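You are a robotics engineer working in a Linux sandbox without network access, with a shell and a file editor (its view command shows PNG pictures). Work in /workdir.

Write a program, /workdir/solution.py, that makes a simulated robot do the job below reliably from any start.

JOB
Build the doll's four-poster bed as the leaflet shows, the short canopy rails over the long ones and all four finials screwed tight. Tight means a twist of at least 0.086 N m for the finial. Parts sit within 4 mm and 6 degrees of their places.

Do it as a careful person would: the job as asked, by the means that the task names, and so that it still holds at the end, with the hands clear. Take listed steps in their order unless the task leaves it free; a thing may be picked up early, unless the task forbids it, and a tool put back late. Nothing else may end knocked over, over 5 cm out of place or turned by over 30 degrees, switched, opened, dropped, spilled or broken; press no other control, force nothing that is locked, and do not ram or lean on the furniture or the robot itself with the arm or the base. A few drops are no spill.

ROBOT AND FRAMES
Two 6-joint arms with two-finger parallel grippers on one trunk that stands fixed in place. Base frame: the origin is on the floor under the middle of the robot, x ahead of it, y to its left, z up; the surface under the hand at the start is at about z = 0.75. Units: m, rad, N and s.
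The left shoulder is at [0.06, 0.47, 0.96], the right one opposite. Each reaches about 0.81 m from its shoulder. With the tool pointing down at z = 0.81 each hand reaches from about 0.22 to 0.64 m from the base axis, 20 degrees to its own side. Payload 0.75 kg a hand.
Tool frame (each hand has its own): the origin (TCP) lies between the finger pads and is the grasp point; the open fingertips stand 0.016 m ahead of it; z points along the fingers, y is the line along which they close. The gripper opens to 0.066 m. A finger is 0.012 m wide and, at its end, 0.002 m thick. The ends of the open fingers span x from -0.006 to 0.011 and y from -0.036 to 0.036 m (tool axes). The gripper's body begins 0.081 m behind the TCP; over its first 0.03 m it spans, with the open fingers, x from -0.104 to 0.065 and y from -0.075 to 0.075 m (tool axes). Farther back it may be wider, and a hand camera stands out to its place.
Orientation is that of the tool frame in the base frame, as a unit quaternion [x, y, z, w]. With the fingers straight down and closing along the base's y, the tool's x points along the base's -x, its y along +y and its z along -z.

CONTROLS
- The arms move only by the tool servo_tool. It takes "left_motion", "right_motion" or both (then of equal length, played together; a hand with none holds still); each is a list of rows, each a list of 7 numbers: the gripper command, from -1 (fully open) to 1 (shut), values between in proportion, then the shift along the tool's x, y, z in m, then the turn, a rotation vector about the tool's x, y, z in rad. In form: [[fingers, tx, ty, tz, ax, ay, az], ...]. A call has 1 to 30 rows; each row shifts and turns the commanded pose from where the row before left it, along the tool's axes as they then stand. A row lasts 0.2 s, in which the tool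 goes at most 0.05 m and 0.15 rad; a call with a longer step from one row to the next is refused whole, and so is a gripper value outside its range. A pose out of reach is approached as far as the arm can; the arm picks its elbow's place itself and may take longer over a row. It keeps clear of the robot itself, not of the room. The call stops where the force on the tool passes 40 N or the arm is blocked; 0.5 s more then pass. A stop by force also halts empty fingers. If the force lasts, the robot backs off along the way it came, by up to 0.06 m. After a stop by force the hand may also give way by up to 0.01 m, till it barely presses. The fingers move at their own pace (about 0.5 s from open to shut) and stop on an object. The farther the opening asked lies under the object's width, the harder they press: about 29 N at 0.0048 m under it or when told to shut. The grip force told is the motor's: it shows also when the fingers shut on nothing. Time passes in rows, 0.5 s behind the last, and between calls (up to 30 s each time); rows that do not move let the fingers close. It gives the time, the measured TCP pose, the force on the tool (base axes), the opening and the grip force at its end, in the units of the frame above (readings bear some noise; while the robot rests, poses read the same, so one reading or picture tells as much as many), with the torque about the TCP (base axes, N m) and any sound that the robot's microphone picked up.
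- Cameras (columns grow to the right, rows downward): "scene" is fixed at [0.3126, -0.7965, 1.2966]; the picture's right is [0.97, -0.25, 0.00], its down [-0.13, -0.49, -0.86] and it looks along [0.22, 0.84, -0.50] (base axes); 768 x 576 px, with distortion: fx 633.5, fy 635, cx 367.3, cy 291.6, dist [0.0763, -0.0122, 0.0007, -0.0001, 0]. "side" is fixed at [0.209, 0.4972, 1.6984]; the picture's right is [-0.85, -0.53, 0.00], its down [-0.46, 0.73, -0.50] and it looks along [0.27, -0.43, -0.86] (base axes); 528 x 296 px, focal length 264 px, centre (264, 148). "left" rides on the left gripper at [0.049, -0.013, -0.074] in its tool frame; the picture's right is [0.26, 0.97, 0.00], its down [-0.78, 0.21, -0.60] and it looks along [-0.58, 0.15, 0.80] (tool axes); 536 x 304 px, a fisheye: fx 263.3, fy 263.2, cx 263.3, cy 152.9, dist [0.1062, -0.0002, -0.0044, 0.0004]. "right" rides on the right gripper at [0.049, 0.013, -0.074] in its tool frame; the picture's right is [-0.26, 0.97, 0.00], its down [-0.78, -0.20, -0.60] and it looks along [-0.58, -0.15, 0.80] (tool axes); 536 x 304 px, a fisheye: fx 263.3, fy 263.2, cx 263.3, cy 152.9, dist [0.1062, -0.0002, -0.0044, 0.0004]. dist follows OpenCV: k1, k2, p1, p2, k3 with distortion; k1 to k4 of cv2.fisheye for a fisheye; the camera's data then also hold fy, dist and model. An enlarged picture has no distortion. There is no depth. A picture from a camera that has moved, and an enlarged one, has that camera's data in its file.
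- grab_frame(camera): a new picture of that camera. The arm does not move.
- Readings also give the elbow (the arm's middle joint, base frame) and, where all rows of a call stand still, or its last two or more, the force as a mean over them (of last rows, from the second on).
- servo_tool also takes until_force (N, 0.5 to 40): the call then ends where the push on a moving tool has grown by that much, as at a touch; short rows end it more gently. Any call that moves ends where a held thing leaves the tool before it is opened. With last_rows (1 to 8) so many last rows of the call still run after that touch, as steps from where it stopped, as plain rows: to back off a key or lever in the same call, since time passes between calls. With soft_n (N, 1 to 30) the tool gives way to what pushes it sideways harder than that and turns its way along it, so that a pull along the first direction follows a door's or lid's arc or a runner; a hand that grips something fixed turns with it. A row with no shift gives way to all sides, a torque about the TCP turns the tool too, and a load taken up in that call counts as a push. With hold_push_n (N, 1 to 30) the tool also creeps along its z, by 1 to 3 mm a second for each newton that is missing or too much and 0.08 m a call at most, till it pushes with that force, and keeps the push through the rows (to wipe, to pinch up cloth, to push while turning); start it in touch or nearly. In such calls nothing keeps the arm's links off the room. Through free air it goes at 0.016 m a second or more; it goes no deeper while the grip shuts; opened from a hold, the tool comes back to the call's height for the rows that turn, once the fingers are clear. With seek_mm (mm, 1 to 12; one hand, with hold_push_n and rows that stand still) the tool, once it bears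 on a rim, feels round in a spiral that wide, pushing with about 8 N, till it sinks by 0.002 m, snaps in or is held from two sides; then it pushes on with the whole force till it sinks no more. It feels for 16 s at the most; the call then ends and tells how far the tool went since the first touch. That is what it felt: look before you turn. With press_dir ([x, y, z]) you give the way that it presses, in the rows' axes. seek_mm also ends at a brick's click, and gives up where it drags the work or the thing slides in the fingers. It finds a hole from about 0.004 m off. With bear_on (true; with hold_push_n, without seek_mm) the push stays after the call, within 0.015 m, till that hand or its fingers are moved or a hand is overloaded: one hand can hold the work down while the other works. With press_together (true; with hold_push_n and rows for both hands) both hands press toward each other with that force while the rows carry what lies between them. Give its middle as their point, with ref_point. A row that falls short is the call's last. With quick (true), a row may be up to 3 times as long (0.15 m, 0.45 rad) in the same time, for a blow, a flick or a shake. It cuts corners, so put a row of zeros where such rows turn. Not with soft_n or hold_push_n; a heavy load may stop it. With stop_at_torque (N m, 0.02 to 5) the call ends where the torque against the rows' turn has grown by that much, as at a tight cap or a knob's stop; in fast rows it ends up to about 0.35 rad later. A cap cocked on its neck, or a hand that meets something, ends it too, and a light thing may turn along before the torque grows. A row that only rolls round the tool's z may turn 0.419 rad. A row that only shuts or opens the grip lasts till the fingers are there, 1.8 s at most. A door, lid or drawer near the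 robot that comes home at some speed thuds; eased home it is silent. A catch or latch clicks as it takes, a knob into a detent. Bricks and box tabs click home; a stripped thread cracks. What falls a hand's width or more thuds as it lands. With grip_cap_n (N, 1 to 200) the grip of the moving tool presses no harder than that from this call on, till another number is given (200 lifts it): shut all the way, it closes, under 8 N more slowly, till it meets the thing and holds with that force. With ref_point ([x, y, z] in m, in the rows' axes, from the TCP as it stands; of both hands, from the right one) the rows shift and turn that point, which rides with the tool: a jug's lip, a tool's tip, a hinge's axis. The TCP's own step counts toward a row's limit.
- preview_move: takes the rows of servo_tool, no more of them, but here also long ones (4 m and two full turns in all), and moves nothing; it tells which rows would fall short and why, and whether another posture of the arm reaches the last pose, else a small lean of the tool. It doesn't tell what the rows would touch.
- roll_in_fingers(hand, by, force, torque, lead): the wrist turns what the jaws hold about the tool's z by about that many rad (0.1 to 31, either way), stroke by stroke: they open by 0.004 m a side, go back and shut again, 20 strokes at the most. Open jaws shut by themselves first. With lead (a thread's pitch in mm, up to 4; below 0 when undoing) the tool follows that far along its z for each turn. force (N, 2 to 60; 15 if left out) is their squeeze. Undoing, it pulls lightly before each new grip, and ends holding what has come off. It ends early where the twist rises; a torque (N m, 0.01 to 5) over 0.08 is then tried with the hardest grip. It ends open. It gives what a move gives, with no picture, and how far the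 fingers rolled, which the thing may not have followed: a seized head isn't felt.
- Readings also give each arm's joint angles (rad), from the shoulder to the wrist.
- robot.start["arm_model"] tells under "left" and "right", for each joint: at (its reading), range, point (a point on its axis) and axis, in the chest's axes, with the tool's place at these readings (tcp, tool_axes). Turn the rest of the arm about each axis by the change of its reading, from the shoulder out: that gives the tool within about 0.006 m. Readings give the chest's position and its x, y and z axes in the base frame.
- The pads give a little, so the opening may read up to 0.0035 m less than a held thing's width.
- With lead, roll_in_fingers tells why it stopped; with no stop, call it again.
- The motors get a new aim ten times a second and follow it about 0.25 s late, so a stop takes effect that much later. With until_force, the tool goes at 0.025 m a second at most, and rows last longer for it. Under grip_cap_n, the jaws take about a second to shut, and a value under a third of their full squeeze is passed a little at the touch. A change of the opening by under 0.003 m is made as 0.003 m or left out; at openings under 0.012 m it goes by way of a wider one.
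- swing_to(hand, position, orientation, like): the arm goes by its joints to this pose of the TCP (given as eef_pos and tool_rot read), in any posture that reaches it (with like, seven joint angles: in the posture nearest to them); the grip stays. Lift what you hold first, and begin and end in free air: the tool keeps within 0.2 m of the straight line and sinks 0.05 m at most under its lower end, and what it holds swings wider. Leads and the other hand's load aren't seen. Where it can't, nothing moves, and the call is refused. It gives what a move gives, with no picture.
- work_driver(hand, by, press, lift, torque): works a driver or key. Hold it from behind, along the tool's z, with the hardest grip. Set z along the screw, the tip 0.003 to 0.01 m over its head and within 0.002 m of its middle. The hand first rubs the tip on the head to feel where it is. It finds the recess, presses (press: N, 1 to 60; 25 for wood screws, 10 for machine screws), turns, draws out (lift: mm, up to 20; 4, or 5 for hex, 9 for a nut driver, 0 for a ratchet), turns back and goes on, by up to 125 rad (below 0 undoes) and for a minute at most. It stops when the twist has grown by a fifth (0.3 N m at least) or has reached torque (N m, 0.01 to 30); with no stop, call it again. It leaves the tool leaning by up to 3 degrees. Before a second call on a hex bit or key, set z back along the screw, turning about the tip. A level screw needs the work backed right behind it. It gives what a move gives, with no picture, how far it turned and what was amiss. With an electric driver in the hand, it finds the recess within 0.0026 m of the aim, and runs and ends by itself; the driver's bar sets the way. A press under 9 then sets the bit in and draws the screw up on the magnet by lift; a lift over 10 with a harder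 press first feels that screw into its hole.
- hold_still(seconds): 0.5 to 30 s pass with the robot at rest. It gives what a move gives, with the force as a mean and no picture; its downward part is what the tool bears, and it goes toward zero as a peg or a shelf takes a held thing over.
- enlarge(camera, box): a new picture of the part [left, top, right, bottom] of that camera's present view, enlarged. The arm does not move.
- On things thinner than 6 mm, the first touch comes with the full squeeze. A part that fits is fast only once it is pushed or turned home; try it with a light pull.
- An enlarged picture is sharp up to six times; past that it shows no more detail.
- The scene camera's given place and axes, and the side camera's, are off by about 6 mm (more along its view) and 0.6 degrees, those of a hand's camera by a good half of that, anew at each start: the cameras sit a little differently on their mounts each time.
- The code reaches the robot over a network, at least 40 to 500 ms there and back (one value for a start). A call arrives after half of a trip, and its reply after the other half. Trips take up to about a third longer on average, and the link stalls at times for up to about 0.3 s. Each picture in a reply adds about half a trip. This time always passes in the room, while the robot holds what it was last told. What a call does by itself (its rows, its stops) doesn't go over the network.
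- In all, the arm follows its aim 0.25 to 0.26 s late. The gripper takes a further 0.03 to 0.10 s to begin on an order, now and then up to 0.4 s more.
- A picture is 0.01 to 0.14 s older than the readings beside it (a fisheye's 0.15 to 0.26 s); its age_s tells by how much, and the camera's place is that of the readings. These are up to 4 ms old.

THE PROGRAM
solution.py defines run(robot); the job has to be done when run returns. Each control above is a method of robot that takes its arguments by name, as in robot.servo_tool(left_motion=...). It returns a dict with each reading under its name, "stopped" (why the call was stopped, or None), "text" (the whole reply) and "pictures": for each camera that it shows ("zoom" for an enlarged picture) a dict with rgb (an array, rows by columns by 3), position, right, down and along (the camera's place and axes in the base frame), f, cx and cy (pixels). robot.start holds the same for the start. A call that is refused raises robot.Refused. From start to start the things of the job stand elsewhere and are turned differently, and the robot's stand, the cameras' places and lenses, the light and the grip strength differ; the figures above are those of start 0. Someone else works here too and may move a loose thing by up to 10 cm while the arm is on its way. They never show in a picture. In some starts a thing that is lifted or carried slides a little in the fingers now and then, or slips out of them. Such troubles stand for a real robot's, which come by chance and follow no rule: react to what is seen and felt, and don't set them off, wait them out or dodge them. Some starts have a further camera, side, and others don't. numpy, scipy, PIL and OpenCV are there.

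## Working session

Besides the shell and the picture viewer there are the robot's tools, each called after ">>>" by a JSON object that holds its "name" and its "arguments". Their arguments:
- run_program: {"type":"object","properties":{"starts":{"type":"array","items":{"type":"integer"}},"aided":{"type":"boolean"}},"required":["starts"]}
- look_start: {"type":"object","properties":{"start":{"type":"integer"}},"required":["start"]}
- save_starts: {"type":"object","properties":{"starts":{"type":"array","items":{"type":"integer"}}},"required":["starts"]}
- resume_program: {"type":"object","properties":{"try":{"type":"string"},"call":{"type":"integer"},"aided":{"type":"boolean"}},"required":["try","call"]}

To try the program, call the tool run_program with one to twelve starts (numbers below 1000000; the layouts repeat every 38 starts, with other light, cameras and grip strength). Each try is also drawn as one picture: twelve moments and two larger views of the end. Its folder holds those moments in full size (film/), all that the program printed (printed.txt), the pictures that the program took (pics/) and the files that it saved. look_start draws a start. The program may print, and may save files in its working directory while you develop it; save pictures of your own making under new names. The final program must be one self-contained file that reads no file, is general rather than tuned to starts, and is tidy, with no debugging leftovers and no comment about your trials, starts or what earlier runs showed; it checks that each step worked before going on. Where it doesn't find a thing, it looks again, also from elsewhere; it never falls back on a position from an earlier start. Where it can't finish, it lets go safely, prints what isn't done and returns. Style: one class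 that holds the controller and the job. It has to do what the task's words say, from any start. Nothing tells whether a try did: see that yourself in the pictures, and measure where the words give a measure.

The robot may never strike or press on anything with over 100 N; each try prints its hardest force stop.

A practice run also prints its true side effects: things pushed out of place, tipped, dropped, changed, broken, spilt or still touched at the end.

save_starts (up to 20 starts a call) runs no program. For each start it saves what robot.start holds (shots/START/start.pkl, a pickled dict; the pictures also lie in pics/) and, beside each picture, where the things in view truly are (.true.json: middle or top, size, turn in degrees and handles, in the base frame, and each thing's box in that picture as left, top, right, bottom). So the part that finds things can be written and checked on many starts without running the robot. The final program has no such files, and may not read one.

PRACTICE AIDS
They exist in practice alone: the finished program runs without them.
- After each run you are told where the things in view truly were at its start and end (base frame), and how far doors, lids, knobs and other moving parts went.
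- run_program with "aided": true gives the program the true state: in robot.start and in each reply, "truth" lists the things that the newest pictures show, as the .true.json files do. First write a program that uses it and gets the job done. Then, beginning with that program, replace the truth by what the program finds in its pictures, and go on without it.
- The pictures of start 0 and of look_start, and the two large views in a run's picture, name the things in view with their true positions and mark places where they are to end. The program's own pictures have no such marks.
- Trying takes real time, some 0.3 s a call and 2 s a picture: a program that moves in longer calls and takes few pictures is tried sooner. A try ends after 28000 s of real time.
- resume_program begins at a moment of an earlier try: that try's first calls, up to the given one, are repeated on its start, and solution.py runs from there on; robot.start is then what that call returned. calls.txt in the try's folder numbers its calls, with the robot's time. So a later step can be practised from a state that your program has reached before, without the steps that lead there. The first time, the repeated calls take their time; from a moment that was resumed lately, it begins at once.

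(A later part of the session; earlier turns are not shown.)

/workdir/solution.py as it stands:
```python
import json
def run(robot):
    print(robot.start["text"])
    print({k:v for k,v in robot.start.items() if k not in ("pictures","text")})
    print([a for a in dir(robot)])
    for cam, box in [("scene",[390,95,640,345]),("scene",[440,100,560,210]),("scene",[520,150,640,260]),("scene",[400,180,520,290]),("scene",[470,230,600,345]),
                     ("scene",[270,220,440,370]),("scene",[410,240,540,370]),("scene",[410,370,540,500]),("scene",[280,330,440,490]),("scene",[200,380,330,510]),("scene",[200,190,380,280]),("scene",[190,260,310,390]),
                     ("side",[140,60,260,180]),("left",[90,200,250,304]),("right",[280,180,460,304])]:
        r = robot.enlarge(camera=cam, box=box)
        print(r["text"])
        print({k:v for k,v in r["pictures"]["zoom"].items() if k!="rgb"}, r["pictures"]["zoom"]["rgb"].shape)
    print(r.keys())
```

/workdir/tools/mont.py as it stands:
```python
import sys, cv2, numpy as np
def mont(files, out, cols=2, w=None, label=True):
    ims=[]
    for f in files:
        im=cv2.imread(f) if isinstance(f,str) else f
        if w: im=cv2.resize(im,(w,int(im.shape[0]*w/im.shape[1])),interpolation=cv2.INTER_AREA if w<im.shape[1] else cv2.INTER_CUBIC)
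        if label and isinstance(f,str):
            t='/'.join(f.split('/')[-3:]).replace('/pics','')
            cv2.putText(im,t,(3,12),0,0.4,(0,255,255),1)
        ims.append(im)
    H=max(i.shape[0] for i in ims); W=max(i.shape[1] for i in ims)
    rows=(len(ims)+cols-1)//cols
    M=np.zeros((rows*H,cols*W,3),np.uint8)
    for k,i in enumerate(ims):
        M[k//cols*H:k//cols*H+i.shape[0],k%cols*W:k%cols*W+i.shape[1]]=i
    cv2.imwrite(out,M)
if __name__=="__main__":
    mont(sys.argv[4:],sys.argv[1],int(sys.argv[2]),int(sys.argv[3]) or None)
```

View /workdir/tmp/a.png

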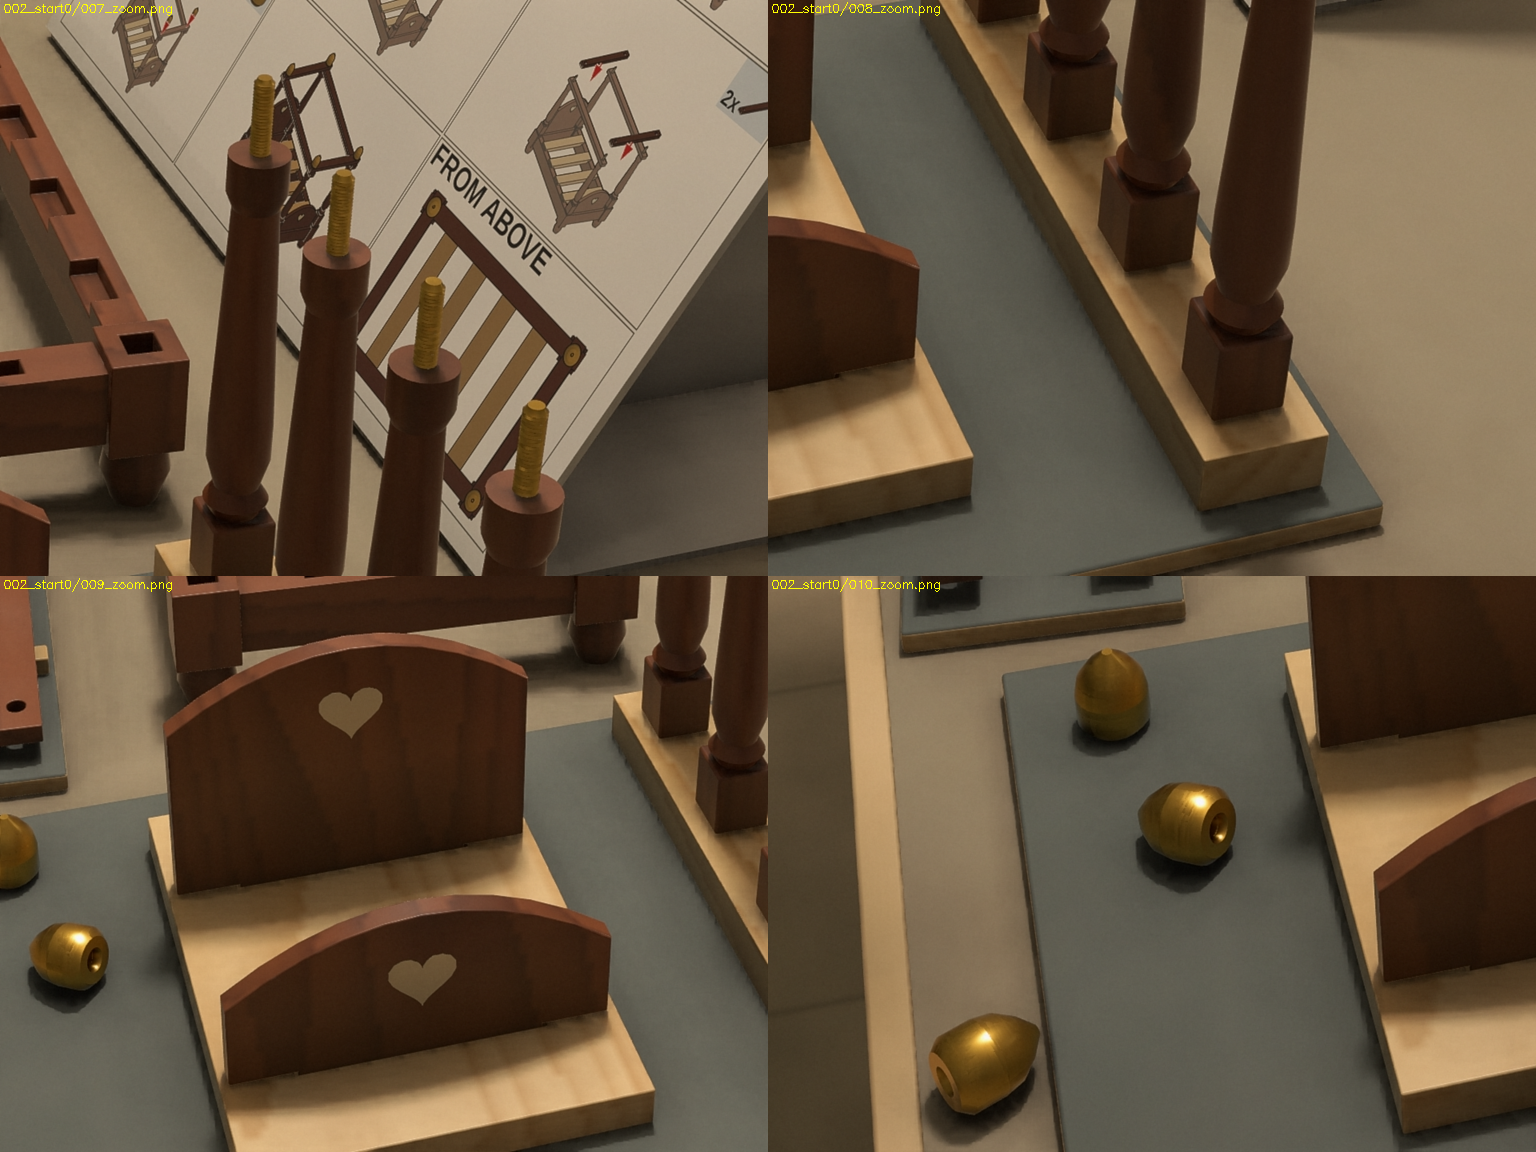

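View /workdir/tmp/b.png

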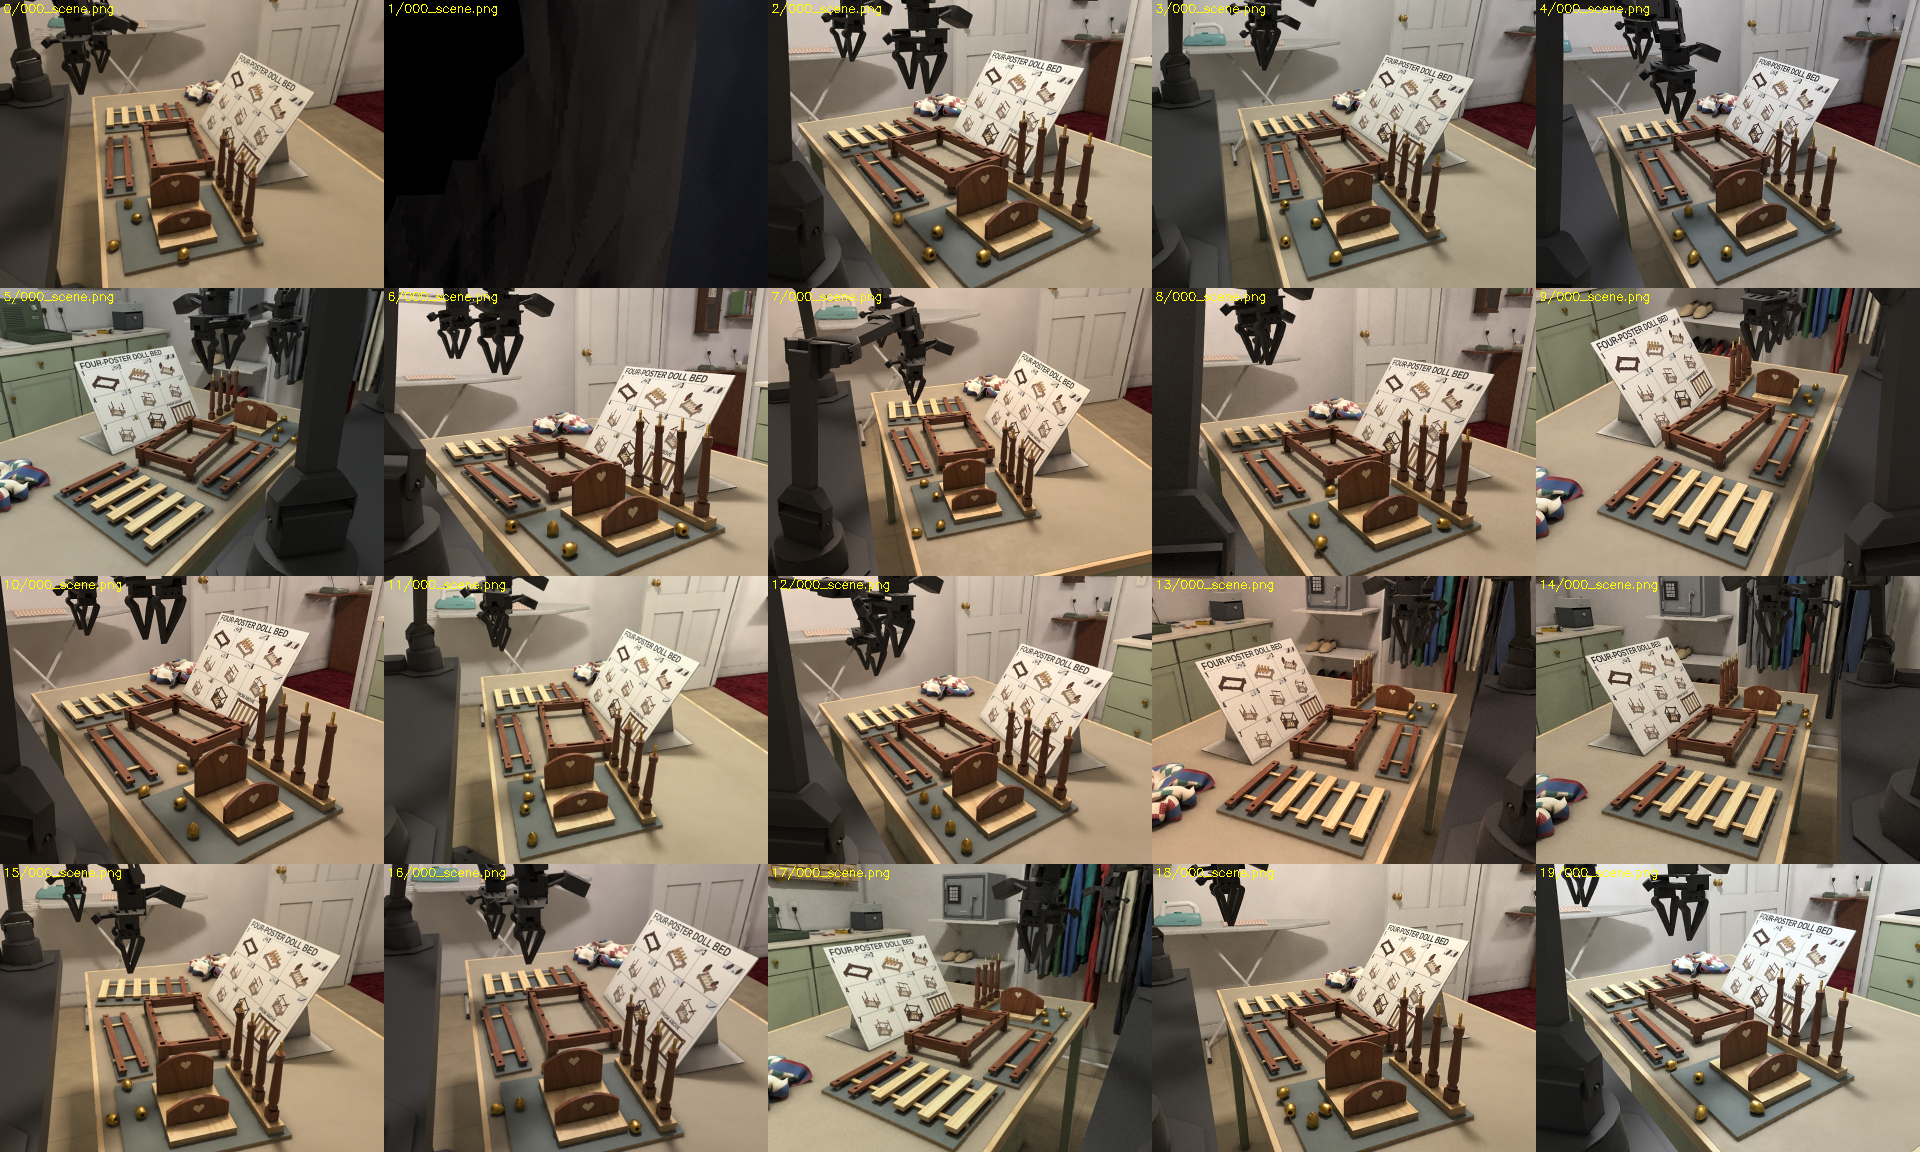

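```bash
cd /workdir && cat > tools/lay.py <<'EOF'
import json,glob,pickle,numpy as np,sys
for s in range(20):
    st=pickle.load(open(f'shots/{s}/start.pkl','rb'))
    T={}
    for f in glob.glob(f'shots/{s}/pics/*.true.json'):
        for t in json.load(open(f))['things']:
            T[(t['name'],tuple(t.get('centre',t.get('top',[]))))]=t
    print('==',s,list(st['pictures']),np.round(st['pictures']['scene']['position'],2),st['pictures']['scene']['f'], st['pictures']['left']['f'], st['pictures']['left']['rgb'].shape, st['chest position'], st['arm_model']['left']['point'][1])
    seen={}
    for (n,c),t in sorted(T.items()):
        seen.setdefault(n,[]).append(t)
    for n,l in seen.items():
        if n in('finial',) : print('  ',n,[(t['centre'],t['yaw'],t['tilt']) for t in l])
        elif s<4 or n in ('doll bed frame',): print('  ',n,len(l),l[0]['centre'],l[0]['size'],l[0]['yaw'], end=';')
        else: print('  ',n[-9:],l[0]['centre'][:2],l[0]['yaw'], end=';')
    print()
EOF
python3 tools/lay.py
```

```text
== 0 ['scene', 'right', 'left', 'side'] [ 0.31 -0.8   1.3 ] 633.5 263.3 (304, 536, 3) [0.0001, 0.0, 0.9601] [0.06, 0.47, 0.0]
   bed slat 4 [0.326, 0.361, 0.771] [0.163, 0.026, 0.01] -94.0;   bedpost 4 [0.585, -0.339, 0.853] [0.02, 0.02, 0.189] -90.0;   doll bed footboard 1 [0.45, -0.3, 0.793] [0.008, 0.124, 0.068] -90.0;   doll bed frame 1 [0.512, 0.051, 0.78] [0.296, 0.186, 0.06] -94.0;   doll bed headboard 1 [0.45, -0.21, 0.811] [0.008, 0.124, 0.105] -90.0;   finial [([0.335, -0.171, 0.771], -90.0, 0)]
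   long canopy rail 2 [0.305, 0.044, 0.77] [0.298, 0.018, 0.008] -94.0;   short canopy rail 2 [0.556, 0.345, 0.77] [0.188, 0.018, 0.008] -94.0;
== 1 ['scene', 'right', 'left', 'side'] [ 0.05 -1.21  1.16] 785.1 263.3 (304, 536, 3) [-0.0001, -0.0002, 0.9601] [0.06, 0.47, 0.0]
   bed slat 4 [0.328, 0.24, 0.771] [0.163, 0.026, 0.01] -88.0;   bedpost 4 [0.585, -0.439, 0.853] [0.02, 0.02, 0.189] -90.0;   doll bed footboard 1 [0.45, -0.4, 0.793] [0.008, 0.124, 0.068] -90.0;   doll bed frame 1 [0.523, -0.042, 0.78] [0.296, 0.186, 0.06] -94.0;   doll bed headboard 1 [0.45, -0.31, 0.811] [0.008, 0.124, 0.105] -90.0;   finial [([0.407, -0.194, 0.76], -104.0, 90)]
   long canopy rail 2 [0.306, -0.05, 0.77] [0.298, 0.018, 0.008] -90.0;   short canopy rail 2 [0.557, 0.249, 0.77] [0.188, 0.018, 0.008] -88.0;
== 2 ['scene', 'right', 'left', 'side'] [ 0.04 -0.81  1.16] 721.0 263.3 (304, 536, 3) [0.0, -0.0, 0.9601] [0.06, 0.47, 0.0]
   bed slat 4 [0.321, 0.245, 0.771] [0.163, 0.026, 0.01] -90.0;   bedpost 4 [0.585, -0.439, 0.853] [0.02, 0.02, 0.189] -90.0;   doll bed footboard 1 [0.45, -0.4, 0.793] [0.008, 0.124, 0.068] -90.0;   doll bed frame 1 [0.519, -0.052, 0.78] [0.296, 0.186, 0.06] -85.0;   doll bed headboard 1 [0.45, -0.31, 0.811] [0.008, 0.124, 0.105] -90.0;   finial [([0.291, -0.241, 0.76], -108.0, 101)]
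   long canopy rail 2 [0.32, -0.047, 0.77] [0.298, 0.018, 0.008] -93.0;   short canopy rail 2 [0.551, 0.245, 0.77] [0.188, 0.018, 0.008] -90.0;
== 3 ['scene', 'right', 'left', 'side'] [ 0.21 -0.88  1.23] 622.5 263.3 (304, 536, 3) [-0.0, 0.0001, 0.9601] [0.06, 0.47, 0.0]
   bed slat 4 [0.319, 0.235, 0.771] [0.163, 0.026, 0.01] -87.0;   bedpost 4 [0.585, -0.439, 0.853] [0.02, 0.02, 0.189] -90.0;   doll bed footboard 1 [0.45, -0.4, 0.793] [0.008, 0.124, 0.068] -90.0;   doll bed frame 1 [0.514, -0.069, 0.78] [0.296, 0.186, 0.06] -88.0;   doll bed headboard 1 [0.45, -0.31, 0.811] [0.008, 0.124, 0.105] -90.0;   finial [([0.307, -0.25, 0.768], 55.0, 101)]
   long canopy rail 2 [0.31, -0.054, 0.77] [0.298, 0.018, 0.008] -95.0;   short canopy rail 2 [0.548, 0.249, 0.77] [0.188, 0.018, 0.008] -87.0;
== 4 ['scene', 'right', 'left', 'side'] [ 0.11 -0.74  1.22] 633.3 263.3 (304, 536, 3) [0.0001, -0.0002, 0.9599] [0.06, 0.47, 0.0]
   bed slat [0.318, 0.356] -94.0;   bedpost [0.585, -0.339] -90.0;   footboard [0.45, -0.3] -90.0;   doll bed frame 1 [0.528, 0.053, 0.78] [0.296, 0.186, 0.06] 92.0;   headboard [0.45, -0.21] -90.0;   finial [([0.335, -0.171, 0.771], -90.0, 0)]
   nopy rail [0.31, 0.044] -94.0;   nopy rail [0.548, 0.338] -94.0;
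== 5 ['scene', 'right', 'left', 'side'] [-0.01  0.82  1.21] 641.5 263.3 (304, 536, 3) [0.0002, 0.0, 0.9598] [0.06, 0.47, 0.0]
   bed slat [0.325, 0.406] -93.0;   bedpost [0.585, -0.289] -90.0;   footboard [0.45, -0.25] -90.0;   doll bed frame 1 [0.516, 0.106, 0.78] [0.296, 0.186, 0.06] -84.0;   headboard [0.45, -0.16] -90.0;   finial [([0.335, -0.121, 0.771], -90.0, 0)]
   nopy rail [0.314, 0.094] -89.0;   nopy rail [0.555, 0.394] -93.0;
== 6 ['scene', 'right', 'left', 'side'] [ 0.05 -0.84  1.08] 744.7 263.3 (304, 536, 3) [-0.0, 0.0001, 0.96] [0.06, 0.47, 0.0]
   bed slat [0.329, 0.27] -94.0;   bedpost [0.59, -0.313] -89.0;   footboard [0.456, -0.387] -89.0;   doll bed frame 1 [0.512, -0.042, 0.78] [0.296, 0.186, 0.06] -93.0;   headboard [0.455, -0.297] -89.0;   finial [([0.289, -0.248, 0.76], 154.0, 101)]
   nopy rail [0.317, -0.05] -90.0;   nopy rail [0.558, 0.253] -94.0;
== 7 ['scene', 'right', 'left', 'side'] [ 0.17 -1.09  1.44] 785.1 263.3 (304, 536, 3) [-0.0001, 0.0, 0.96] [0.06, 0.47, 0.0]
   bed slat [0.325, 0.378] -96.0;   bedpost [0.585, -0.339] -90.0;   footboard [0.45, -0.3] -90.0;   doll bed frame 1 [0.502, 0.06, 0.78] [0.296, 0.186, 0.06] -92.0;   headboard [0.45, -0.21] -90.0;   finial [([0.346, -0.153, 0.768], -16.0, 90)]
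   nopy rail [0.309, 0.056] -87.0;   nopy rail [0.554, 0.354] -96.0;
== 8 ['scene', 'right', 'left', 'side'] [ 0.07 -0.71  1.13] 717.3 263.3 (304, 536, 3) [0.0001, 0.0, 0.96] [0.06, 0.47, 0.0]
   bed slat [0.323, 0.42] -94.0;   bedpost [0.585, -0.289] -90.0;   footboard [0.45, -0.25] -90.0;   doll bed frame 1 [0.525, 0.116, 0.78] [0.296, 0.186, 0.06] -90.0;   headboard [0.45, -0.16] -90.0;   finial [([0.422, -0.059, 0.76], 98.0, 101)]
   nopy rail [0.311, 0.1] -92.0;   nopy rail [0.553, 0.406] -94.0;
== 9 ['scene', 'right', 'left', 'side'] [0.12 0.78 1.28] 699.6 263.3 (304, 536, 3) [-0.0001, 0.0, 0.96] [0.06, 0.47, 0.0]
   bed slat [0.271, 0.295] -90.0;   bedpost [0.539, -0.218] -88.0;   footboard [0.409, -0.351] -88.0;   doll bed frame 1 [0.476, 0.005, 0.78] [0.296, 0.186, 0.06] 81.0;   headboard [0.406, -0.261] -88.0;   finial [([0.311, -0.17, 0.76], 83.0, 90)]
   nopy rail [0.267, 0.0] -90.0;   nopy rail [0.501, 0.295] -90.0;
== 10 ['scene', 'right', 'left', 'side'] [ 0.06 -0.81  1.2 ] 743.7 263.3 (304, 536, 3) [-0.0, -0.0001, 0.9598] [0.06, 0.47, 0.0]
   bed slat [0.323, 0.26] -91.0;   bedpost [0.585, -0.439] -90.0;   footboard [0.45, -0.4] -90.0;   doll bed frame 1 [0.534, -0.035, 0.78] [0.296, 0.186, 0.06] -82.0;   headboard [0.45, -0.31] -90.0;   finial [([0.319, -0.223, 0.76], 114.0, 101)]
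   nopy rail [0.315, -0.045] -93.0;   nopy rail [0.553, 0.258] -91.0;
== 11 ['scene', 'right', 'left', 'side'] [ 0.28 -0.87  1.28] 615.3 263.3 (304, 536, 3) [-0.0, 0.0002, 0.96] [0.06, 0.47, 0.0]
   bed slat [0.321, 0.245] -90.0;   bedpost [0.579, -0.38] -90.0;   footboard [0.444, -0.398] -90.0;   doll bed frame 1 [0.522, -0.056, 0.78] [0.296, 0.186, 0.06] -95.0;   headboard [0.444, -0.308] -90.0;   finial [([0.352, -0.249, 0.768], -73.0, 101)]
   nopy rail [0.308, -0.052] -89.0;   nopy rail [0.551, 0.245] -90.0;
== 12 ['scene', 'right', 'left', 'side'] [ 0.05 -0.79  1.21] 629.7 263.3 (304, 536, 3) [0.0002, -0.0002, 0.96] [0.06, 0.47, 0.0]
   bed slat [0.326, 0.234] -91.0;   bedpost [0.573, -0.425] -90.0;   footboard [0.438, -0.386] -90.0;   doll bed frame 1 [0.501, -0.052, 0.78] [0.296, 0.186, 0.06] -88.0;   headboard [0.438, -0.296] -90.0;   finial [([0.323, -0.257, 0.771], -90.0, 0)]
   nopy rail [0.317, -0.05] -90.0;   nopy rail [0.556, 0.231] -91.0;
== 13 ['scene', 'right', 'left', 'side'] [0.15 0.88 1.21] 642.4 263.3 (304, 536, 3) [-0.0, -0.0001, 0.96] [0.06, 0.47, 0.0]
   bed slat [0.322, 0.365] -87.0;   bedpost [0.585, -0.339] -90.0;   footboard [0.45, -0.3] -90.0;   doll bed frame 1 [0.531, 0.072, 0.78] [0.296, 0.186, 0.06] -83.0;   headboard [0.45, -0.21] -90.0;   finial [([0.366, -0.168, 0.768], 12.0, 101)]
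   nopy rail [0.312, 0.047] -84.0;   nopy rail [0.552, 0.377] -87.0;
== 14 ['scene', 'right', 'left', 'side'] [0.22 0.94 1.18] 634.4 263.3 (304, 536, 3) [-0.0, -0.0001, 0.9599] [0.06, 0.47, 0.0]
   bed slat [0.317, 0.415] -93.0;   bedpost [0.585, -0.289] -90.0;   footboard [0.45, -0.25] -90.0;   doll bed frame 1 [0.524, 0.095, 0.78] [0.296, 0.186, 0.06] -90.0;   headboard [0.45, -0.16] -90.0;   finial [([0.27, -0.097, 0.76], -53.0, 101)]
   nopy rail [0.317, 0.1] -90.0;   nopy rail [0.547, 0.404] -93.0;
== 15 ['scene', 'right', 'left', 'side'] [ 0.29 -0.88  1.27] 698.2 263.3 (304, 536, 3) [0.0002, -0.0, 0.96] [0.06, 0.47, 0.0]
   bed slat [0.323, 0.296] -100.0;   bedpost [0.585, -0.439] -90.0;   footboard [0.45, -0.4] -90.0;   doll bed frame 1 [0.517, -0.043, 0.78] [0.296, 0.186, 0.06] -93.0;   headboard [0.45, -0.31] -90.0;   finial [([0.333, -0.257, 0.768], -39.0, 90)]
   nopy rail [0.32, -0.06] -86.0;   nopy rail [0.55, 0.255] -100.0;
== 16 ['scene', 'right', 'left', 'side'] [ 0.27 -0.92  1.28] 717.7 263.3 (304, 536, 3) [0.0002, 0.0002, 0.9601] [0.06, 0.47, 0.0]
   bed slat [0.329, 0.196] -91.0;   bedpost [0.585, -0.489] -90.0;   footboard [0.45, -0.45] -90.0;   doll bed frame 1 [0.52, -0.091, 0.78] [0.296, 0.186, 0.06] -91.0;   headboard [0.45, -0.36] -90.0;   finial [([0.411, -0.274, 0.76], -102.0, 101)]
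   nopy rail [0.307, -0.103] -88.0;   nopy rail [0.559, 0.191] -91.0;
== 17 ['scene', 'right', 'left', 'side'] [0.13 0.77 1.14] 661.9 263.3 (304, 536, 3) [0.0, -0.0, 0.9601] [0.06, 0.47, 0.0]
   bed slat [0.38, 0.29] -91.0;   bedpost [0.635, -0.389] -90.0;   footboard [0.5, -0.35] -90.0;   doll bed frame 1 [0.574, -0.003, 0.78] [0.296, 0.186, 0.06] -88.0;   headboard [0.5, -0.26] -90.0;   finial [([0.397, -0.236, 0.768], -45.0, 101)]
   nopy rail [0.354, 0.003] -90.0;   nopy rail [0.61, 0.286] -91.0;
== 18 ['scene', 'right', 'left', 'side'] [ 0.18 -0.88  1.17] 709.1 263.3 (304, 536, 3) [0.0, -0.0001, 0.96] [0.06, 0.47, 0.0]
   bed slat [0.321, 0.245] -90.0;   bedpost [0.585, -0.439] -90.0;   footboard [0.45, -0.4] -90.0;   doll bed frame 1 [0.52, -0.053, 0.78] [0.296, 0.186, 0.06] -84.0;   headboard [0.45, -0.31] -90.0;   finial [([0.307, -0.282, 0.768], -97.0, 90)]
   nopy rail [0.311, -0.043] -88.0;   nopy rail [0.551, 0.245] -90.0;
== 19 ['scene', 'right', 'left', 'side'] [ 0.02 -0.81  1.17] 697.6 263.3 (304, 536, 3) [0.0001, -0.0001, 0.9602] [0.06, 0.47, 0.0]
   bed slat [0.331, 0.26] -89.0;   bedpost [0.585, -0.439] -90.0;   footboard [0.45, -0.4] -90.0;   doll bed frame 1 [0.514, -0.012, 0.78] [0.296, 0.186, 0.06] -90.0;   headboard [0.45, -0.31] -90.0;   finial [([0.323, -0.217, 0.76], 104.0, 90)]
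   nopy rail [0.311, -0.046] -93.0;   nopy rail [0.561, 0.264] -89.0;
```

```bash
cd /workdir && pip list 2>/dev/null; which gcc g++ cc; cat > tools/kin.py <<'EOF'
import numpy as np, time, pickle
from scipy.spatial.transform import Rotation as Rot
def pose(R,p):
    T=np.eye(4); T[:3,:3]=R; T[:3,3]=p; return T
def rv(v): return Rot.from_rotvec(v).as_matrix()
def inv(T):
    return pose(T[:3,:3].T,-T[:3,:3].T@T[:3,3])
def reading(r,h):
    return pose(Rot.from_quat(r[h+'_tool_rot']).as_matrix(),r[h+'_eef_pos'])
def fk(m,q,chest=(0,0,0.96)):
    T=np.eye(4)
    for i in range(7):
        if i==2: continue
        a=np.array(m['axis'][i]); a/=np.linalg.norm(a); p=np.array(m['point'][i])
        R=rv(a*(q[i]-m['at'][i])); T=T@pose(R,p-R@p)
    T=T@pose(np.array(m['tool_axes']).T,m['tcp'])
    T[:3,3]+=chest
    return T
def tool_R(az,tilt,roll=0):
    "az: heading of the lean, tilt from straight down"
    D=np.diag([-1.,1,-1])
    return rv([0,0,az])@rv([0,-tilt,0])@D@rv([0,0,roll])
def rows_to(A,B,g,v=0.03,w=0.12):
    D=inv(A)@B; r=Rot.from_matrix(D[:3,:3]).as_rotvec(); t=D[:3,3]
    n=max(1,int(np.ceil(max(np.linalg.norm(t)/v,np.linalg.norm(r)/w))))
    return [[g,*map(float,rv(-r*k/n)@t/n),*map(float,r/n)] for k in range(n)]
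EOF
cat tools/kin.py > solution.py; cat >> solution.py <<'EOF'
def run(robot):
    np.set_printoptions(precision=2,suppress=True,linewidth=200)
    st=robot.start
    cmd={h:reading(st,h) for h in ('left','right')}
    def go(h,T,g=-1,tag='',**k):
        rows=rows_to(cmd[h],T,g)
        t=time.time()
        r=robot.servo_tool(**{h+'_motion':rows},**k)
        cmd[h]=T
        M=reading(r,h)
        F=fk(st['arm_model'][h],r[h+'_joint angles'])
        print(tag,'n',len(rows),'real %.1f'%(time.time()-t),'clk',r['clock'],'err mm',(M[:3,3]-T[:3,3])*1e3,'deg',np.degrees(Rot.from_matrix(M[:3,:3]@T[:3,:3].T).as_rotvec()),'fk',(F[:3,3]-M[:3,3])*1e3,'F',r[h+'_contact_force'],'q',r[h+'_joint angles'],r['stopped'],list(r['pictures']))
        return r
    h='left'
    T=pose(tool_R(-0.7,0.5),[0.45,0.12,0.93])
    r=go(h,T); print(r['text']); print(list(r))
    for k in range(3): go(h,T,tag='same')
    for ax in range(3):
        for s in [1]*6+[-1]*6:
            T=T.copy(); T[ax,3]+=0.001*s
            go(h,T,tag='ax%d %d'%(ax,s))
    t=time.time(); r=robot.grab_frame(camera='left'); print(time.time()-t, r['text'], list(r))
    for box in ([0,0,536,304],[116,0,420,304],[200,100,330,200],[240,130,290,180]):
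        t=time.time(); r=robot.enlarge(camera='left',box=box); p=r['pictures']['zoom']; print(time.time()-t, r['text'], p['f'],p['cx'],p['cy'],p['rgb'].shape)
    r=robot.hold_still(seconds=1); print(r['text'])
    r=robot.preview_move(left_motion=[[-1,0,0,0.3,0,0,0]]); print(r['text'], list(r))
    r=robot.swing_to(hand='left',position=[0.45,0.12,0.93],orientation=list(Rot.from_matrix(tool_R(-0.7,0.9,3.0)).as_quat())); print(r['text'])
    r=robot.grab_frame(camera='left')
    r=robot.grab_frame(camera='scene')
    r=robot.enlarge(camera='scene',box=[150,20,400,220])
EOF
```

```text
which: no gcc in (/usr/local/sbin:/usr/local/bin:/usr/sbin:/usr/bin:/sbin:/bin)
which: no g++ in (/usr/local/sbin:/usr/local/bin:/usr/sbin:/usr/bin:/sbin:/bin)
which: no cc in (/usr/local/sbin:/usr/local/bin:/usr/sbin:/usr/bin:/sbin:/bin)
```

>>> {"name": "run_program", "arguments": {"starts": [0], "aided": true}}

```text
start 0: the program ran to its end; ended at 43 s after 51 calls; force stops 0; side effects: none; picture: runs/003_start0/film.png
truly, at the start (base frame, m): doll bed frame middle [0.512, 0.051, 0.78], turned -94.0 degrees; bed slat middle [0.326, 0.361, 0.771], turned -94.0 degrees; bed slat middle [0.384, 0.357, 0.771], turned -94.0 degrees; bed slat middle [0.442, 0.353, 0.771], turned -94.0 degrees; bed slat middle [0.5, 0.349, 0.771], turned -94.0 degrees; doll bed headboard middle [0.45, -0.21, 0.811], turned -90.0 degrees; doll bed footboard middle [0.45, -0.3, 0.793], turned -90.0 degrees; bedpost middle [0.585, -0.171, 0.853], turned -90.0 degrees; bedpost middle [0.585, -0.227, 0.853], turned -90.0 degrees; bedpost middle [0.585, -0.283, 0.853], turned -90.0 degrees; bedpost middle [0.585, -0.339, 0.853], turned -90.0 degrees; long canopy rail middle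 [0.305, 0.044, 0.77], turned -94.0 degrees; short canopy rail middle [0.556, 0.345, 0.77], turned -94.0 degrees; long canopy rail middle [0.356, 0.04, 0.77], turned -94.0 degrees; short canopy rail middle [0.61, 0.341, 0.77], turned -94.0 degrees; finial middle [0.335, -0.171, 0.771], turned -90.0 degrees
truly, at the end (base frame, m): doll bed frame middle [0.512, 0.051, 0.78], turned -94.0 degrees; bed slat middle [0.326, 0.361, 0.771], turned -94.0 degrees; bed slat middle [0.384, 0.357, 0.771], turned -94.0 degrees; bed slat middle [0.442, 0.353, 0.771], turned -94.0 degrees; bed slat middle [0.5, 0.349, 0.771], turned -94.0 degrees; doll bed headboard middle [0.45, -0.21, 0.811], turned -90.0 degrees; doll bed footboard middle [0.45, -0.3, 0.793], turned -90.0 degrees; bedpost middle [0.585, -0.171, 0.853], turned -90.0 degrees; bedpost middle [0.585, -0.227, 0.853], turned -90.0 degrees; bedpost middle [0.585, -0.283, 0.853], turned -90.0 degrees; bedpost middle [0.585, -0.339, 0.853], turned -90.0 degrees; long canopy rail middle [0.305, 0.044, 0.77], turned -94.0 degrees; short canopy rail middle [0.556, 0.345, 0.77], turned -94.0 degrees; long canopy rail middle [0.356, 0.04, 0.77], turned -94.0 degrees; short canopy rail middle [0.61, 0.341, 0.77], turned -94.0 degrees; finial middle [0.335, -0.171, 0.771], turned -90.0 degrees
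, 0.67, 0.058] None []
ax2 -1 n 1 real 0.5 clk 36.8 err mm [-0.8  1.2 -3.8] deg [0.28 0.59 0.17] fk [ 0.17  0.11 -0.49] F [2.8, -0.8, 1.6] q [0.737, 0.335, 0.0, 1.653, -0.028, 0.667, 0.058] None []
0.8449215888977051 taken ['stopped', 'text', 'taken', 'truth', 'pictures']
0.763350248336792 0.67 times; it has an f, cx and cy of its own 175.4 259.3 268.9 (536, 536, 3)
0.8386051654815674 1.48 times; it has an f, cx and cy of its own 389.2 257.9 269.7 (536, 536, 3)
0.8348300457000732 4.03 times; it has an f, cx and cy of its own 1060.9 260.6 279.8 (536, 536, 3)
0.6228101253509521 7.59 times; it has an f, cx and cy of its own 1999.6 255.1 251.4 (536, 536, 3)
clock: 39.9
left_eef_pos: [0.4493, 0.1212, 0.9262]
left_tool_rot: [0.331, 0.912, -0.084, 0.227]
left_contact_force: [3.0, -1.5, 0.1]
left_mean force: [2.53, -1.51, 0.63]
left_ft_torque: [0.19, 0.29, 0.03]
left_opening: 0.0659
left_grip_force: 0.0
left_joint angles: [0.737, 0.335, 0.0, 1.653, -0.028, 0.667, 0.058]
left_elbow: [0.175, 0.3661, 1.2239]
right_eef_pos: [0.2672, -0.1139, 1.0763]
right_tool_rot: [0.0, 1.0, -0.006, -0.003]
right_contact_force: [-0.6, 0.0, -0.7]
right_mean force: [0.16, -0.4, -0.98]
right_ft_torque: [0.21, -0.02, 0.03]
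right_opening: 0.0659
right_grip_force: 0.0
right_joint angles: [1.045, 0.195, 0.0, 1.264, 0.0, 1.695, 1.044]
right_elbow: [0.119, -0.369, 1.2431]
chest position: [0.0001, 0.0, 0.9601]
chest axes: [[1.0, 0.0, 0.0], [0.0, 1.0, 0.0], [0.0, 0.0, 1.0]]
left hand would fall short: row 1 (row 1: joint 2 at its end (1 is at the shoulder); short by 0.014 m and 0.0 rad; no clear posture reaches the last pose from here; it does with the tool turned by [-0.175, -0.192, 0.0] rad about the base axes) ['stopped', 'text', 'left hand would fall short', 'truth', 'pictures']
clock: 42.3
left_eef_pos: [0.4508, 0.1229, 0.9101]
left_tool_rot: [0.875, -0.243, 0.382, 0.168]
left_contact_force: [8.3, -7.3, -5.6]
left_ft_torque: [0.16, 0.02, 0.29]
left_opening: 0.0659
left_grip_force: 0.0
left_joint angles: [0.744, 0.281, 0.0, 1.983, -1.203, 0.047, -1.758]
left_elbow: [0.163, 0.3749, 1.232]
right_eef_pos: [0.2672, -0.1139, 1.0763]
right_tool_rot: [0.0, 1.0, -0.006, -0.003]
right_contact_force: [-0.4, -1.0, -1.1]
right_ft_torque: [0.18, -0.02, 0.01]
right_opening: 0.0659
right_grip_force: 0.0
right_joint angles: [1.045, 0.195, 0.0, 1.264, 0.0, 1.695, 1.044]
right_elbow: [0.119, -0.369, 1.2431]
chest position: [0.0001, 0.0, 0.9601]
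chest axes: [[1.0, 0.0, 0.0], [0.0, 1.0, 0.0], [0.0, 0.0, 1.0]]
```

```bash
cd /workdir && head -64 runs/003_start0/printed.txt | cut -c1-210 | grep -v '^right\|^chest'; ls runs/003_start0/pics; head -5 runs/003_start0/calls.txt | cut -c1-300;  P=runs/003_start0/pics; python3 tools/mont.py tmp/a.png 3 536 $(ls $P/0[0-9][1-9]*.png $P/0[1-9]0*.png 2>/dev/null| sort); python3 -c "
import cv2,scipy,numpy;print(cv2.__version__,scipy.__version__,numpy.__version__)"; ls $(python3 -c "import numpy,os;print(os.path.dirname(os.path.dirname(numpy.__file__)))")
```

```text
 n 8 real 1.3 clk 2.3 err mm [-1.9 -1.1  5.9] deg [-0.09 -0.16  0.03] fk [-0.32 -0.21 -0.19] F [-0.8, 0.3, 4.0] q [0.744, 0.318, 0.0, 1.648, -0.033, 0.675, 0.063] None []
clock: 2.3
left_eef_pos: [0.4481, 0.1189, 0.9359]
left_tool_rot: [0.332, 0.91, -0.085, 0.234]
left_contact_force: [-0.8, 0.3, 4.0]
left_ft_torque: [0.26, 0.2, 0.0]
left_opening: 0.0659
left_grip_force: 0.1
left_joint angles: [0.744, 0.318, 0.0, 1.648, -0.033, 0.675, 0.063]
left_elbow: [0.1711, 0.368, 1.226]
left joints allow a turn about the tool's z of: [3.142, -2.967]
['stopped', 'text', 'clock', 'left_eef_pos', 'left_tool_rot', 'left_contact_force', 'left_ft_torque', 'left_opening', 'left_grip_force', 'left_joint angles', 'left_elbow', 'right_eef_pos', 'right_tool_rot', 'ri
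same n 1 real 0.5 clk 3.2 err mm [-1.1 -1.4  6.4] deg [-0.41 -0.31  0.06] fk [-0.66 -0.7  -0.22] F [-0.1, -0.6, 3.5] q [0.744, 0.318, 0.0, 1.648, -0.031, 0.67, 0.063] None []
same n 1 real 0.5 clk 4.1 err mm [-1.1 -1.4  6.4] deg [-0.41 -0.31  0.06] fk [-0.66 -0.7  -0.22] F [0.3, -0.7, 4.3] q [0.744, 0.318, 0.0, 1.648, -0.031, 0.67, 0.063] None []
same n 1 real 0.5 clk 5.0 err mm [-1.1 -1.4  6.4] deg [-0.41 -0.31  0.06] fk [-0.66 -0.7  -0.22] F [0.3, -0.8, 3.8] q [0.744, 0.318, 0.0, 1.648, -0.031, 0.67, 0.063] None []
ax0 1 n 1 real 0.5 clk 5.9 err mm [-2.2 -1.5  5.5] deg [-0.25 -0.22  0.12] fk [0.13 0.19 0.16] F [-3.5, 2.5, 2.9] q [0.742, 0.319, 0.0, 1.648, -0.031, 0.67, 0.061] None []
ax0 1 n 1 real 0.8 clk 6.8 err mm [-2.8 -0.8  4.2] deg [-0.15 -0.02 -0.01] fk [-0.43 -0.53 -0.64] F [-6.2, 4.6, 1.5] q [0.742, 0.323, 0.0, 1.648, -0.03, 0.67, 0.059] None []
ax0 1 n 1 real 0.5 clk 7.7 err mm [-2.9 -0.2  3.5] deg [-0.11  0.08 -0.02] fk [-0.1   0.24  0.05] F [-9.2, 8.3, 0.4] q [0.738, 0.323, 0.0, 1.648, -0.028, 0.67, 0.056] None []
ax0 1 n 1 real 0.5 clk 8.5 err mm [-3.2  0.   1.4] deg [-0.09  0.07 -0.12] fk [ 0.1  -0.4  -0.04] F [-10.1, 7.1, -0.7] q [0.737, 0.33, 0.0, 1.644, -0.026, 0.67, 0.054] None []
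ax0 1 n 1 real 0.5 clk 9.4 err mm [-3.3 -0.3  2.2] deg [-0.11  0.08 -0.02] fk [0.55 0.09 0.28] F [-9.9, 7.7, -2.0] q [0.735, 0.33, 0.0, 1.641, -0.026, 0.67, 0.051] None []
ax0 1 n 1 real 0.5 clk 10.3 err mm [-2.7 -0.7  2.1] deg [-0.15 -0.02 -0.01] fk [-0.41 -0.42  0.28] F [-11.7, 8.4, -1.5] q [0.735, 0.333, 0.0, 1.637, -0.024, 0.67, 0.049] None []
ax0 -1 n 1 real 0.5 clk 11.2 err mm [-1.5 -0.6  2.1] deg [-0.15 -0.02 -0.01] fk [ 0.49 -0.09 -0.03] F [-3.3, 1.9, 1.1] q [0.733, 0.335, 0.0, 1.635, -0.024, 0.67, 0.047] None []
ax0 -1 n 1 real 0.9 clk 12.1 err mm [-0.5 -0.6  2.1] deg [-0.15 -0.02 -0.01] fk [ 0.49 -0.09 -0.03] F [-0.4, 0.9, 1.1] q [0.733, 0.335, 0.0, 1.635, -0.024, 0.67, 0.047] None []
ax0 -1 n 1 real 0.5 clk 13.0 err mm [ 0.5 -0.6  2.1] deg [-0.15 -0.02 -0.01] fk [ 0.49 -0.09 -0.03] F [3.2, -2.4, 2.8] q [0.733, 0.335, 0.0, 1.635, -0.024, 0.67, 0.049] None []
ax0 -1 n 1 real 0.5 clk 13.8 err mm [ 0.3  0.5 -0.3] deg [0.15 0.25 0.16] fk [ 0.16  0.19 -0.23] F [5.7, -4.1, 2.0] q [0.733, 0.335, 0.0, 1.642, -0.024, 0.67, 0.052] None []
ax0 -1 n 1 real 0.5 clk 14.7 err mm [ 0.7  0.6 -1. ] deg [0.02 0.3  0.24] fk [ 0.05 -0.36 -0.07] F [6.5, -5.2, 2.3] q [0.735, 0.335, 0.0, 1.644, -0.026, 0.668, 0.054] None []
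ax0 -1 n 1 real 0.5 clk 15.6 err mm [ 1.7  0.6 -1.1] deg [0.02 0.3  0.24] fk [-0.39  0.03 -0.71] F [6.2, -5.3, 2.9] q [0.735, 0.335, 0.0, 1.646, -0.026, 0.668, 0.054] None []
ax1 1 n 1 real 0.5 clk 16.5 err mm [ 0.8  0.2 -2.4] deg [0.17 0.39 0.29] fk [-0.02 -0.09 -0.43] F [7.8, -5.2, 2.8] q [0.735, 0.335, 0.0, 1.649, -0.026, 0.667, 0.054] None []
ax1 1 n 1 real 0.8 clk 17.4 err mm [ 0.8 -0.8 -2.5] deg [0.17 0.39 0.29] fk [-0.02 -0.09 -0.33] F [6.8, -6.2, 2.3] q [0.735, 0.335, 0.0, 1.649, -0.026, 0.667, 0.054] None []
ax1 1 n 1 real 0.5 clk 18.3 err mm [-0.3 -0.6 -4.7] deg [0.42 0.66 0.19] fk [ 0.01 -0.34 -0.15] F [7.2, -6.9, 1.5] q [0.735, 0.335, 0.0, 1.655, -0.026, 0.665, 0.054] None []
ax1 1 n 1 real 0.5 clk 19.1 err mm [-1.2 -1.1 -6.2] deg [0.45 0.65 0.08] fk [ 0.06 -0.08 -0.3 ] F [8.6, -7.8, 1.3] q [0.735, 0.335, 0.0, 1.66, -0.026, 0.663, 0.052] None []
ax1 1 n 1 real 0.5 clk 20.0 err mm [-1.1 -1.1 -7.1] deg [ 0.62  0.71 -0.01] fk [ 0.07 -0.12 -0.32] F [7.9, -8.7, 0.9] q [0.733, 0.335, 0.0, 1.663, -0.024, 0.661, 0.047] None []
ax1 1 n 1 real 0.5 clk 20.9 err mm [-0.7 -1.4 -7.3] deg [ 0.62  0.71 -0.01] fk [ 0.41 -0.25 -0.03] F [7.7, -7.8, -0.1] q [0.731, 0.335, 0.0, 1.663, -0.023, 0.66, 0.044] None []
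ax1 -1 n 1 real 0.5 clk 21.8 err mm [-0.7 -0.4 -7.3] deg [ 0.62  0.71 -0.01] fk [ 0.28 -0.13 -0.12] F [3.5, -3.0, -2.0] q [0.731, 0.335, 0.0, 1.663, -0.023, 0.661, 0.044] None []
ax1 -1 n 1 real 0.8 clk 22.7 err mm [-0.6  0.6 -7.3] deg [0.57 0.75 0.24] fk [ 0.18 -0.13 -0.12] F [2.3, -0.3, -1.9] q [0.731, 0.335, 0.0, 1.663, -0.023, 0.661, 0.047] None []
ax1 -1 n 1 real 0.5 clk 23.6 err mm [-0.6  1.6 -7.3] deg [0.57 0.75 0.24] fk [ 0.18 -0.13 -0.12] F [-0.1, 0.8, -3.4] q [0.731, 0.335, 0.0, 1.663, -0.023, 0.661, 0.047] None []
ax1 -1 n 1 real 0.5 clk 24.5 err mm [-1.1  2.1 -7.3] deg [0.57 0.75 0.24] fk [ 0.07 -0.32 -0.12] F [-2.4, 2.6, -4.1] q [0.733, 0.335, 0.0, 1.663, -0.024, 0.661, 0.051] None []
ax1 -1 n 1 real 0.5 clk 25.3 err mm [-1.9  1.6 -7. ] deg [0.43 0.69 0.22] fk [ 0.04 -0.21 -0.04] F [-4.2, 5.3, -3.9] q [0.737, 0.335, 0.0, 1.662, -0.028, 0.661, 0.058] None []
ax1 -1 n 1 real 0.5 clk 26.2 err mm [-1.7  2.4 -6.5] deg [0.43 0.69 0.22] fk [-0.16 -0.01 -0.54] F [-4.1, 5.5, -4.0] q [0.737, 0.335, 0.0, 1.662, -0.028, 0.661, 0.058] None []
ax2 1 n 1 real 0.5 clk 27.1 err mm [-1.7  2.4 -7.5] deg [0.43 0.69 0.22] fk [-0.16 -0.01 -0.54] F [-4.7, 4.8, -5.4] q [0.737, 0.335, 0.0, 1.662, -0.028, 0.661, 0.058] None []
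ax2 1 n 1 real 0.8 clk 28.0 err mm [-1.5  2.1 -7.5] deg [0.43 0.69 0.22] fk [ 0.2  -0.19  0.1 ] F [-4.5, 5.6, -5.6] q [0.737, 0.335, 0.0, 1.656, -0.028, 0.667, 0.058] None []
ax2 1 n 1 real 0.7 clk 28.9 err mm [-1.5  2.  -8.3] deg [0.43 0.69 0.22] fk [ 0.2  -0.09 -0.1 ] F [-5.3, 4.7, -5.0] q [0.737, 0.335, 0.0, 1.656, -0.028, 0.667, 0.058] None []
ax2 1 n 1 real 0.5 clk 29.8 err mm [-1.1  1.4 -8.5] deg [0.57 0.75 0.24] fk [-0.17  0.52 -0.26] F [-5.3, 4.9, -3.9] q [0.737, 0.335, 0.0, 1.653, -0.028, 0.672, 0.058] None []
ax2 1 n 1 real 0.5 clk 30.6 err mm [-1.2  1.6 -9.6] deg [0.57 0.75 0.24] fk [-0.33  0.56 -0.34] F [-2.0, 2.6, -4.4] q [0.737, 0.335, 0.0, 1.653, -0.028, 0.674, 0.058] None []
ax2 1 n 1 real 0.5 clk 31.5 err mm [ -1.5   1.8 -10.8] deg [0.65 0.96 0.22] fk [-0.16  0.48 -0.24] F [-2.0, 3.0, -5.7] q [0.737, 0.335, 0.0, 1.653, -0.028, 0.675, 0.058] None []
ax2 -1 n 1 real 0.5 clk 32.4 err mm [-1.5  1.8 -9.8] deg [0.65 0.96 0.22] fk [-0.16  0.48 -0.24] F [-2.0, 1.8, -4.3] q [0.737, 0.335, 0.0, 1.653, -0.028, 0.675, 0.058] None []
ax2 -1 n 1 real 0.8 clk 33.3 err mm [-1.5  1.8 -8.8] deg [0.65 0.96 0.22] fk [-0.16  0.48 -0.24] F [0.3, -0.4, -2.8] q [0.737, 0.335, 0.0, 1.653, -0.028, 0.675, 0.058] None []
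ax2 -1 n 1 real 0.5 clk 34.2 err mm [-1.5  1.8 -7.8] deg [0.65 0.96 0.22] fk [-0.16  0.48 -0.24] F [-1.4, 1.5, -2.7] q [0.737, 0.335, 0.0, 1.653, -0.028, 0.675, 0.058] None []
ax2 -1 n 1 real 0.5 clk 35.1 err mm [-1.1  1.5 -6.5] deg [0.57 0.75 0.24] fk [-0.17  0.42 -0.26] F [1.3, -0.3, -0.7] q [0.737, 0.335, 0.0, 1.653, -0.028, 0.672, 0.058] None []
ax2 -1 n 1 real 0.5 clk 36.0 err mm [-1.   1.3 -5.4] deg [0.43 0.69 0.22] fk [-0.02  0.37 -0.17] F [-1.1, 2.1, -0.5] q [0.737, 0.335, 0.0, 1.653, -0.028, 0.67, 0.058] None []
ax2 -1 n 1 real 0.5 clk 36.8 err mm [-0.8  1.2 -3.8] deg [0.28 0.59 0.17] fk [ 0.17  0.11 -0.49] F [2.8, -0.8, 1.6] q [0.737, 0.335, 0.0, 1.653, -0.028, 0.667, 0.058] None []
0.8449215888977051 taken ['stopped', 'text', 'taken', 'truth', 'pictures']
0.763350248336792 0.67 times; it has an f, cx and cy of its own 175.4 259.3 268.9 (536, 536, 3)
0.8386051654815674 1.48 times; it has an f, cx and cy of its own 389.2 257.9 269.7 (536, 536, 3)
000_left.json
000_left.png
000_right.json
000_right.png
000_scene.json
000_scene.png
000_side.json
000_side.png
047_left.json
047_left.png
048_zoom.json
048_zoom.png
049_zoom.json
049_zoom.png
051_zoom.json
051_zoom.png
052_zoom.json
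052_zoom.png
056_left.json
056_left.png
057_scene.json
057_scene.png
058_zoom.json
058_zoom.png
1 2.3 s servo_tool
2 3.2 s servo_tool
3 4.1 s servo_tool
4 5.0 s servo_tool
5 5.9 s servo_tool
4.12.0 1.16.1 2.3.5
OpenGL
PIL
__pycache__
absl
absl_py-2.2.2.dist-info
etils
etils-1.12.0.dist-info
fsspec
fsspec-2024.12.0.dist-info
glfw
glfw-2.10.0.dist-info
importlib_resources
importlib_resources-6.4.4.dist-info
mujoco
mujoco-3.10.0.dist-info
mujoco.libs
numpy
numpy-2.3.5.dist-info
numpy.libs
pillow-12.3.0.dist-info
pillow.libs
pyopengl-3.1.10.dist-info
scipy
scipy-1.16.1.dist-info
scipy.libs
typing_extensions-4.15.0.dist-info
typing_extensions.py
zipp
zipp-3.21.0.dist-info
```

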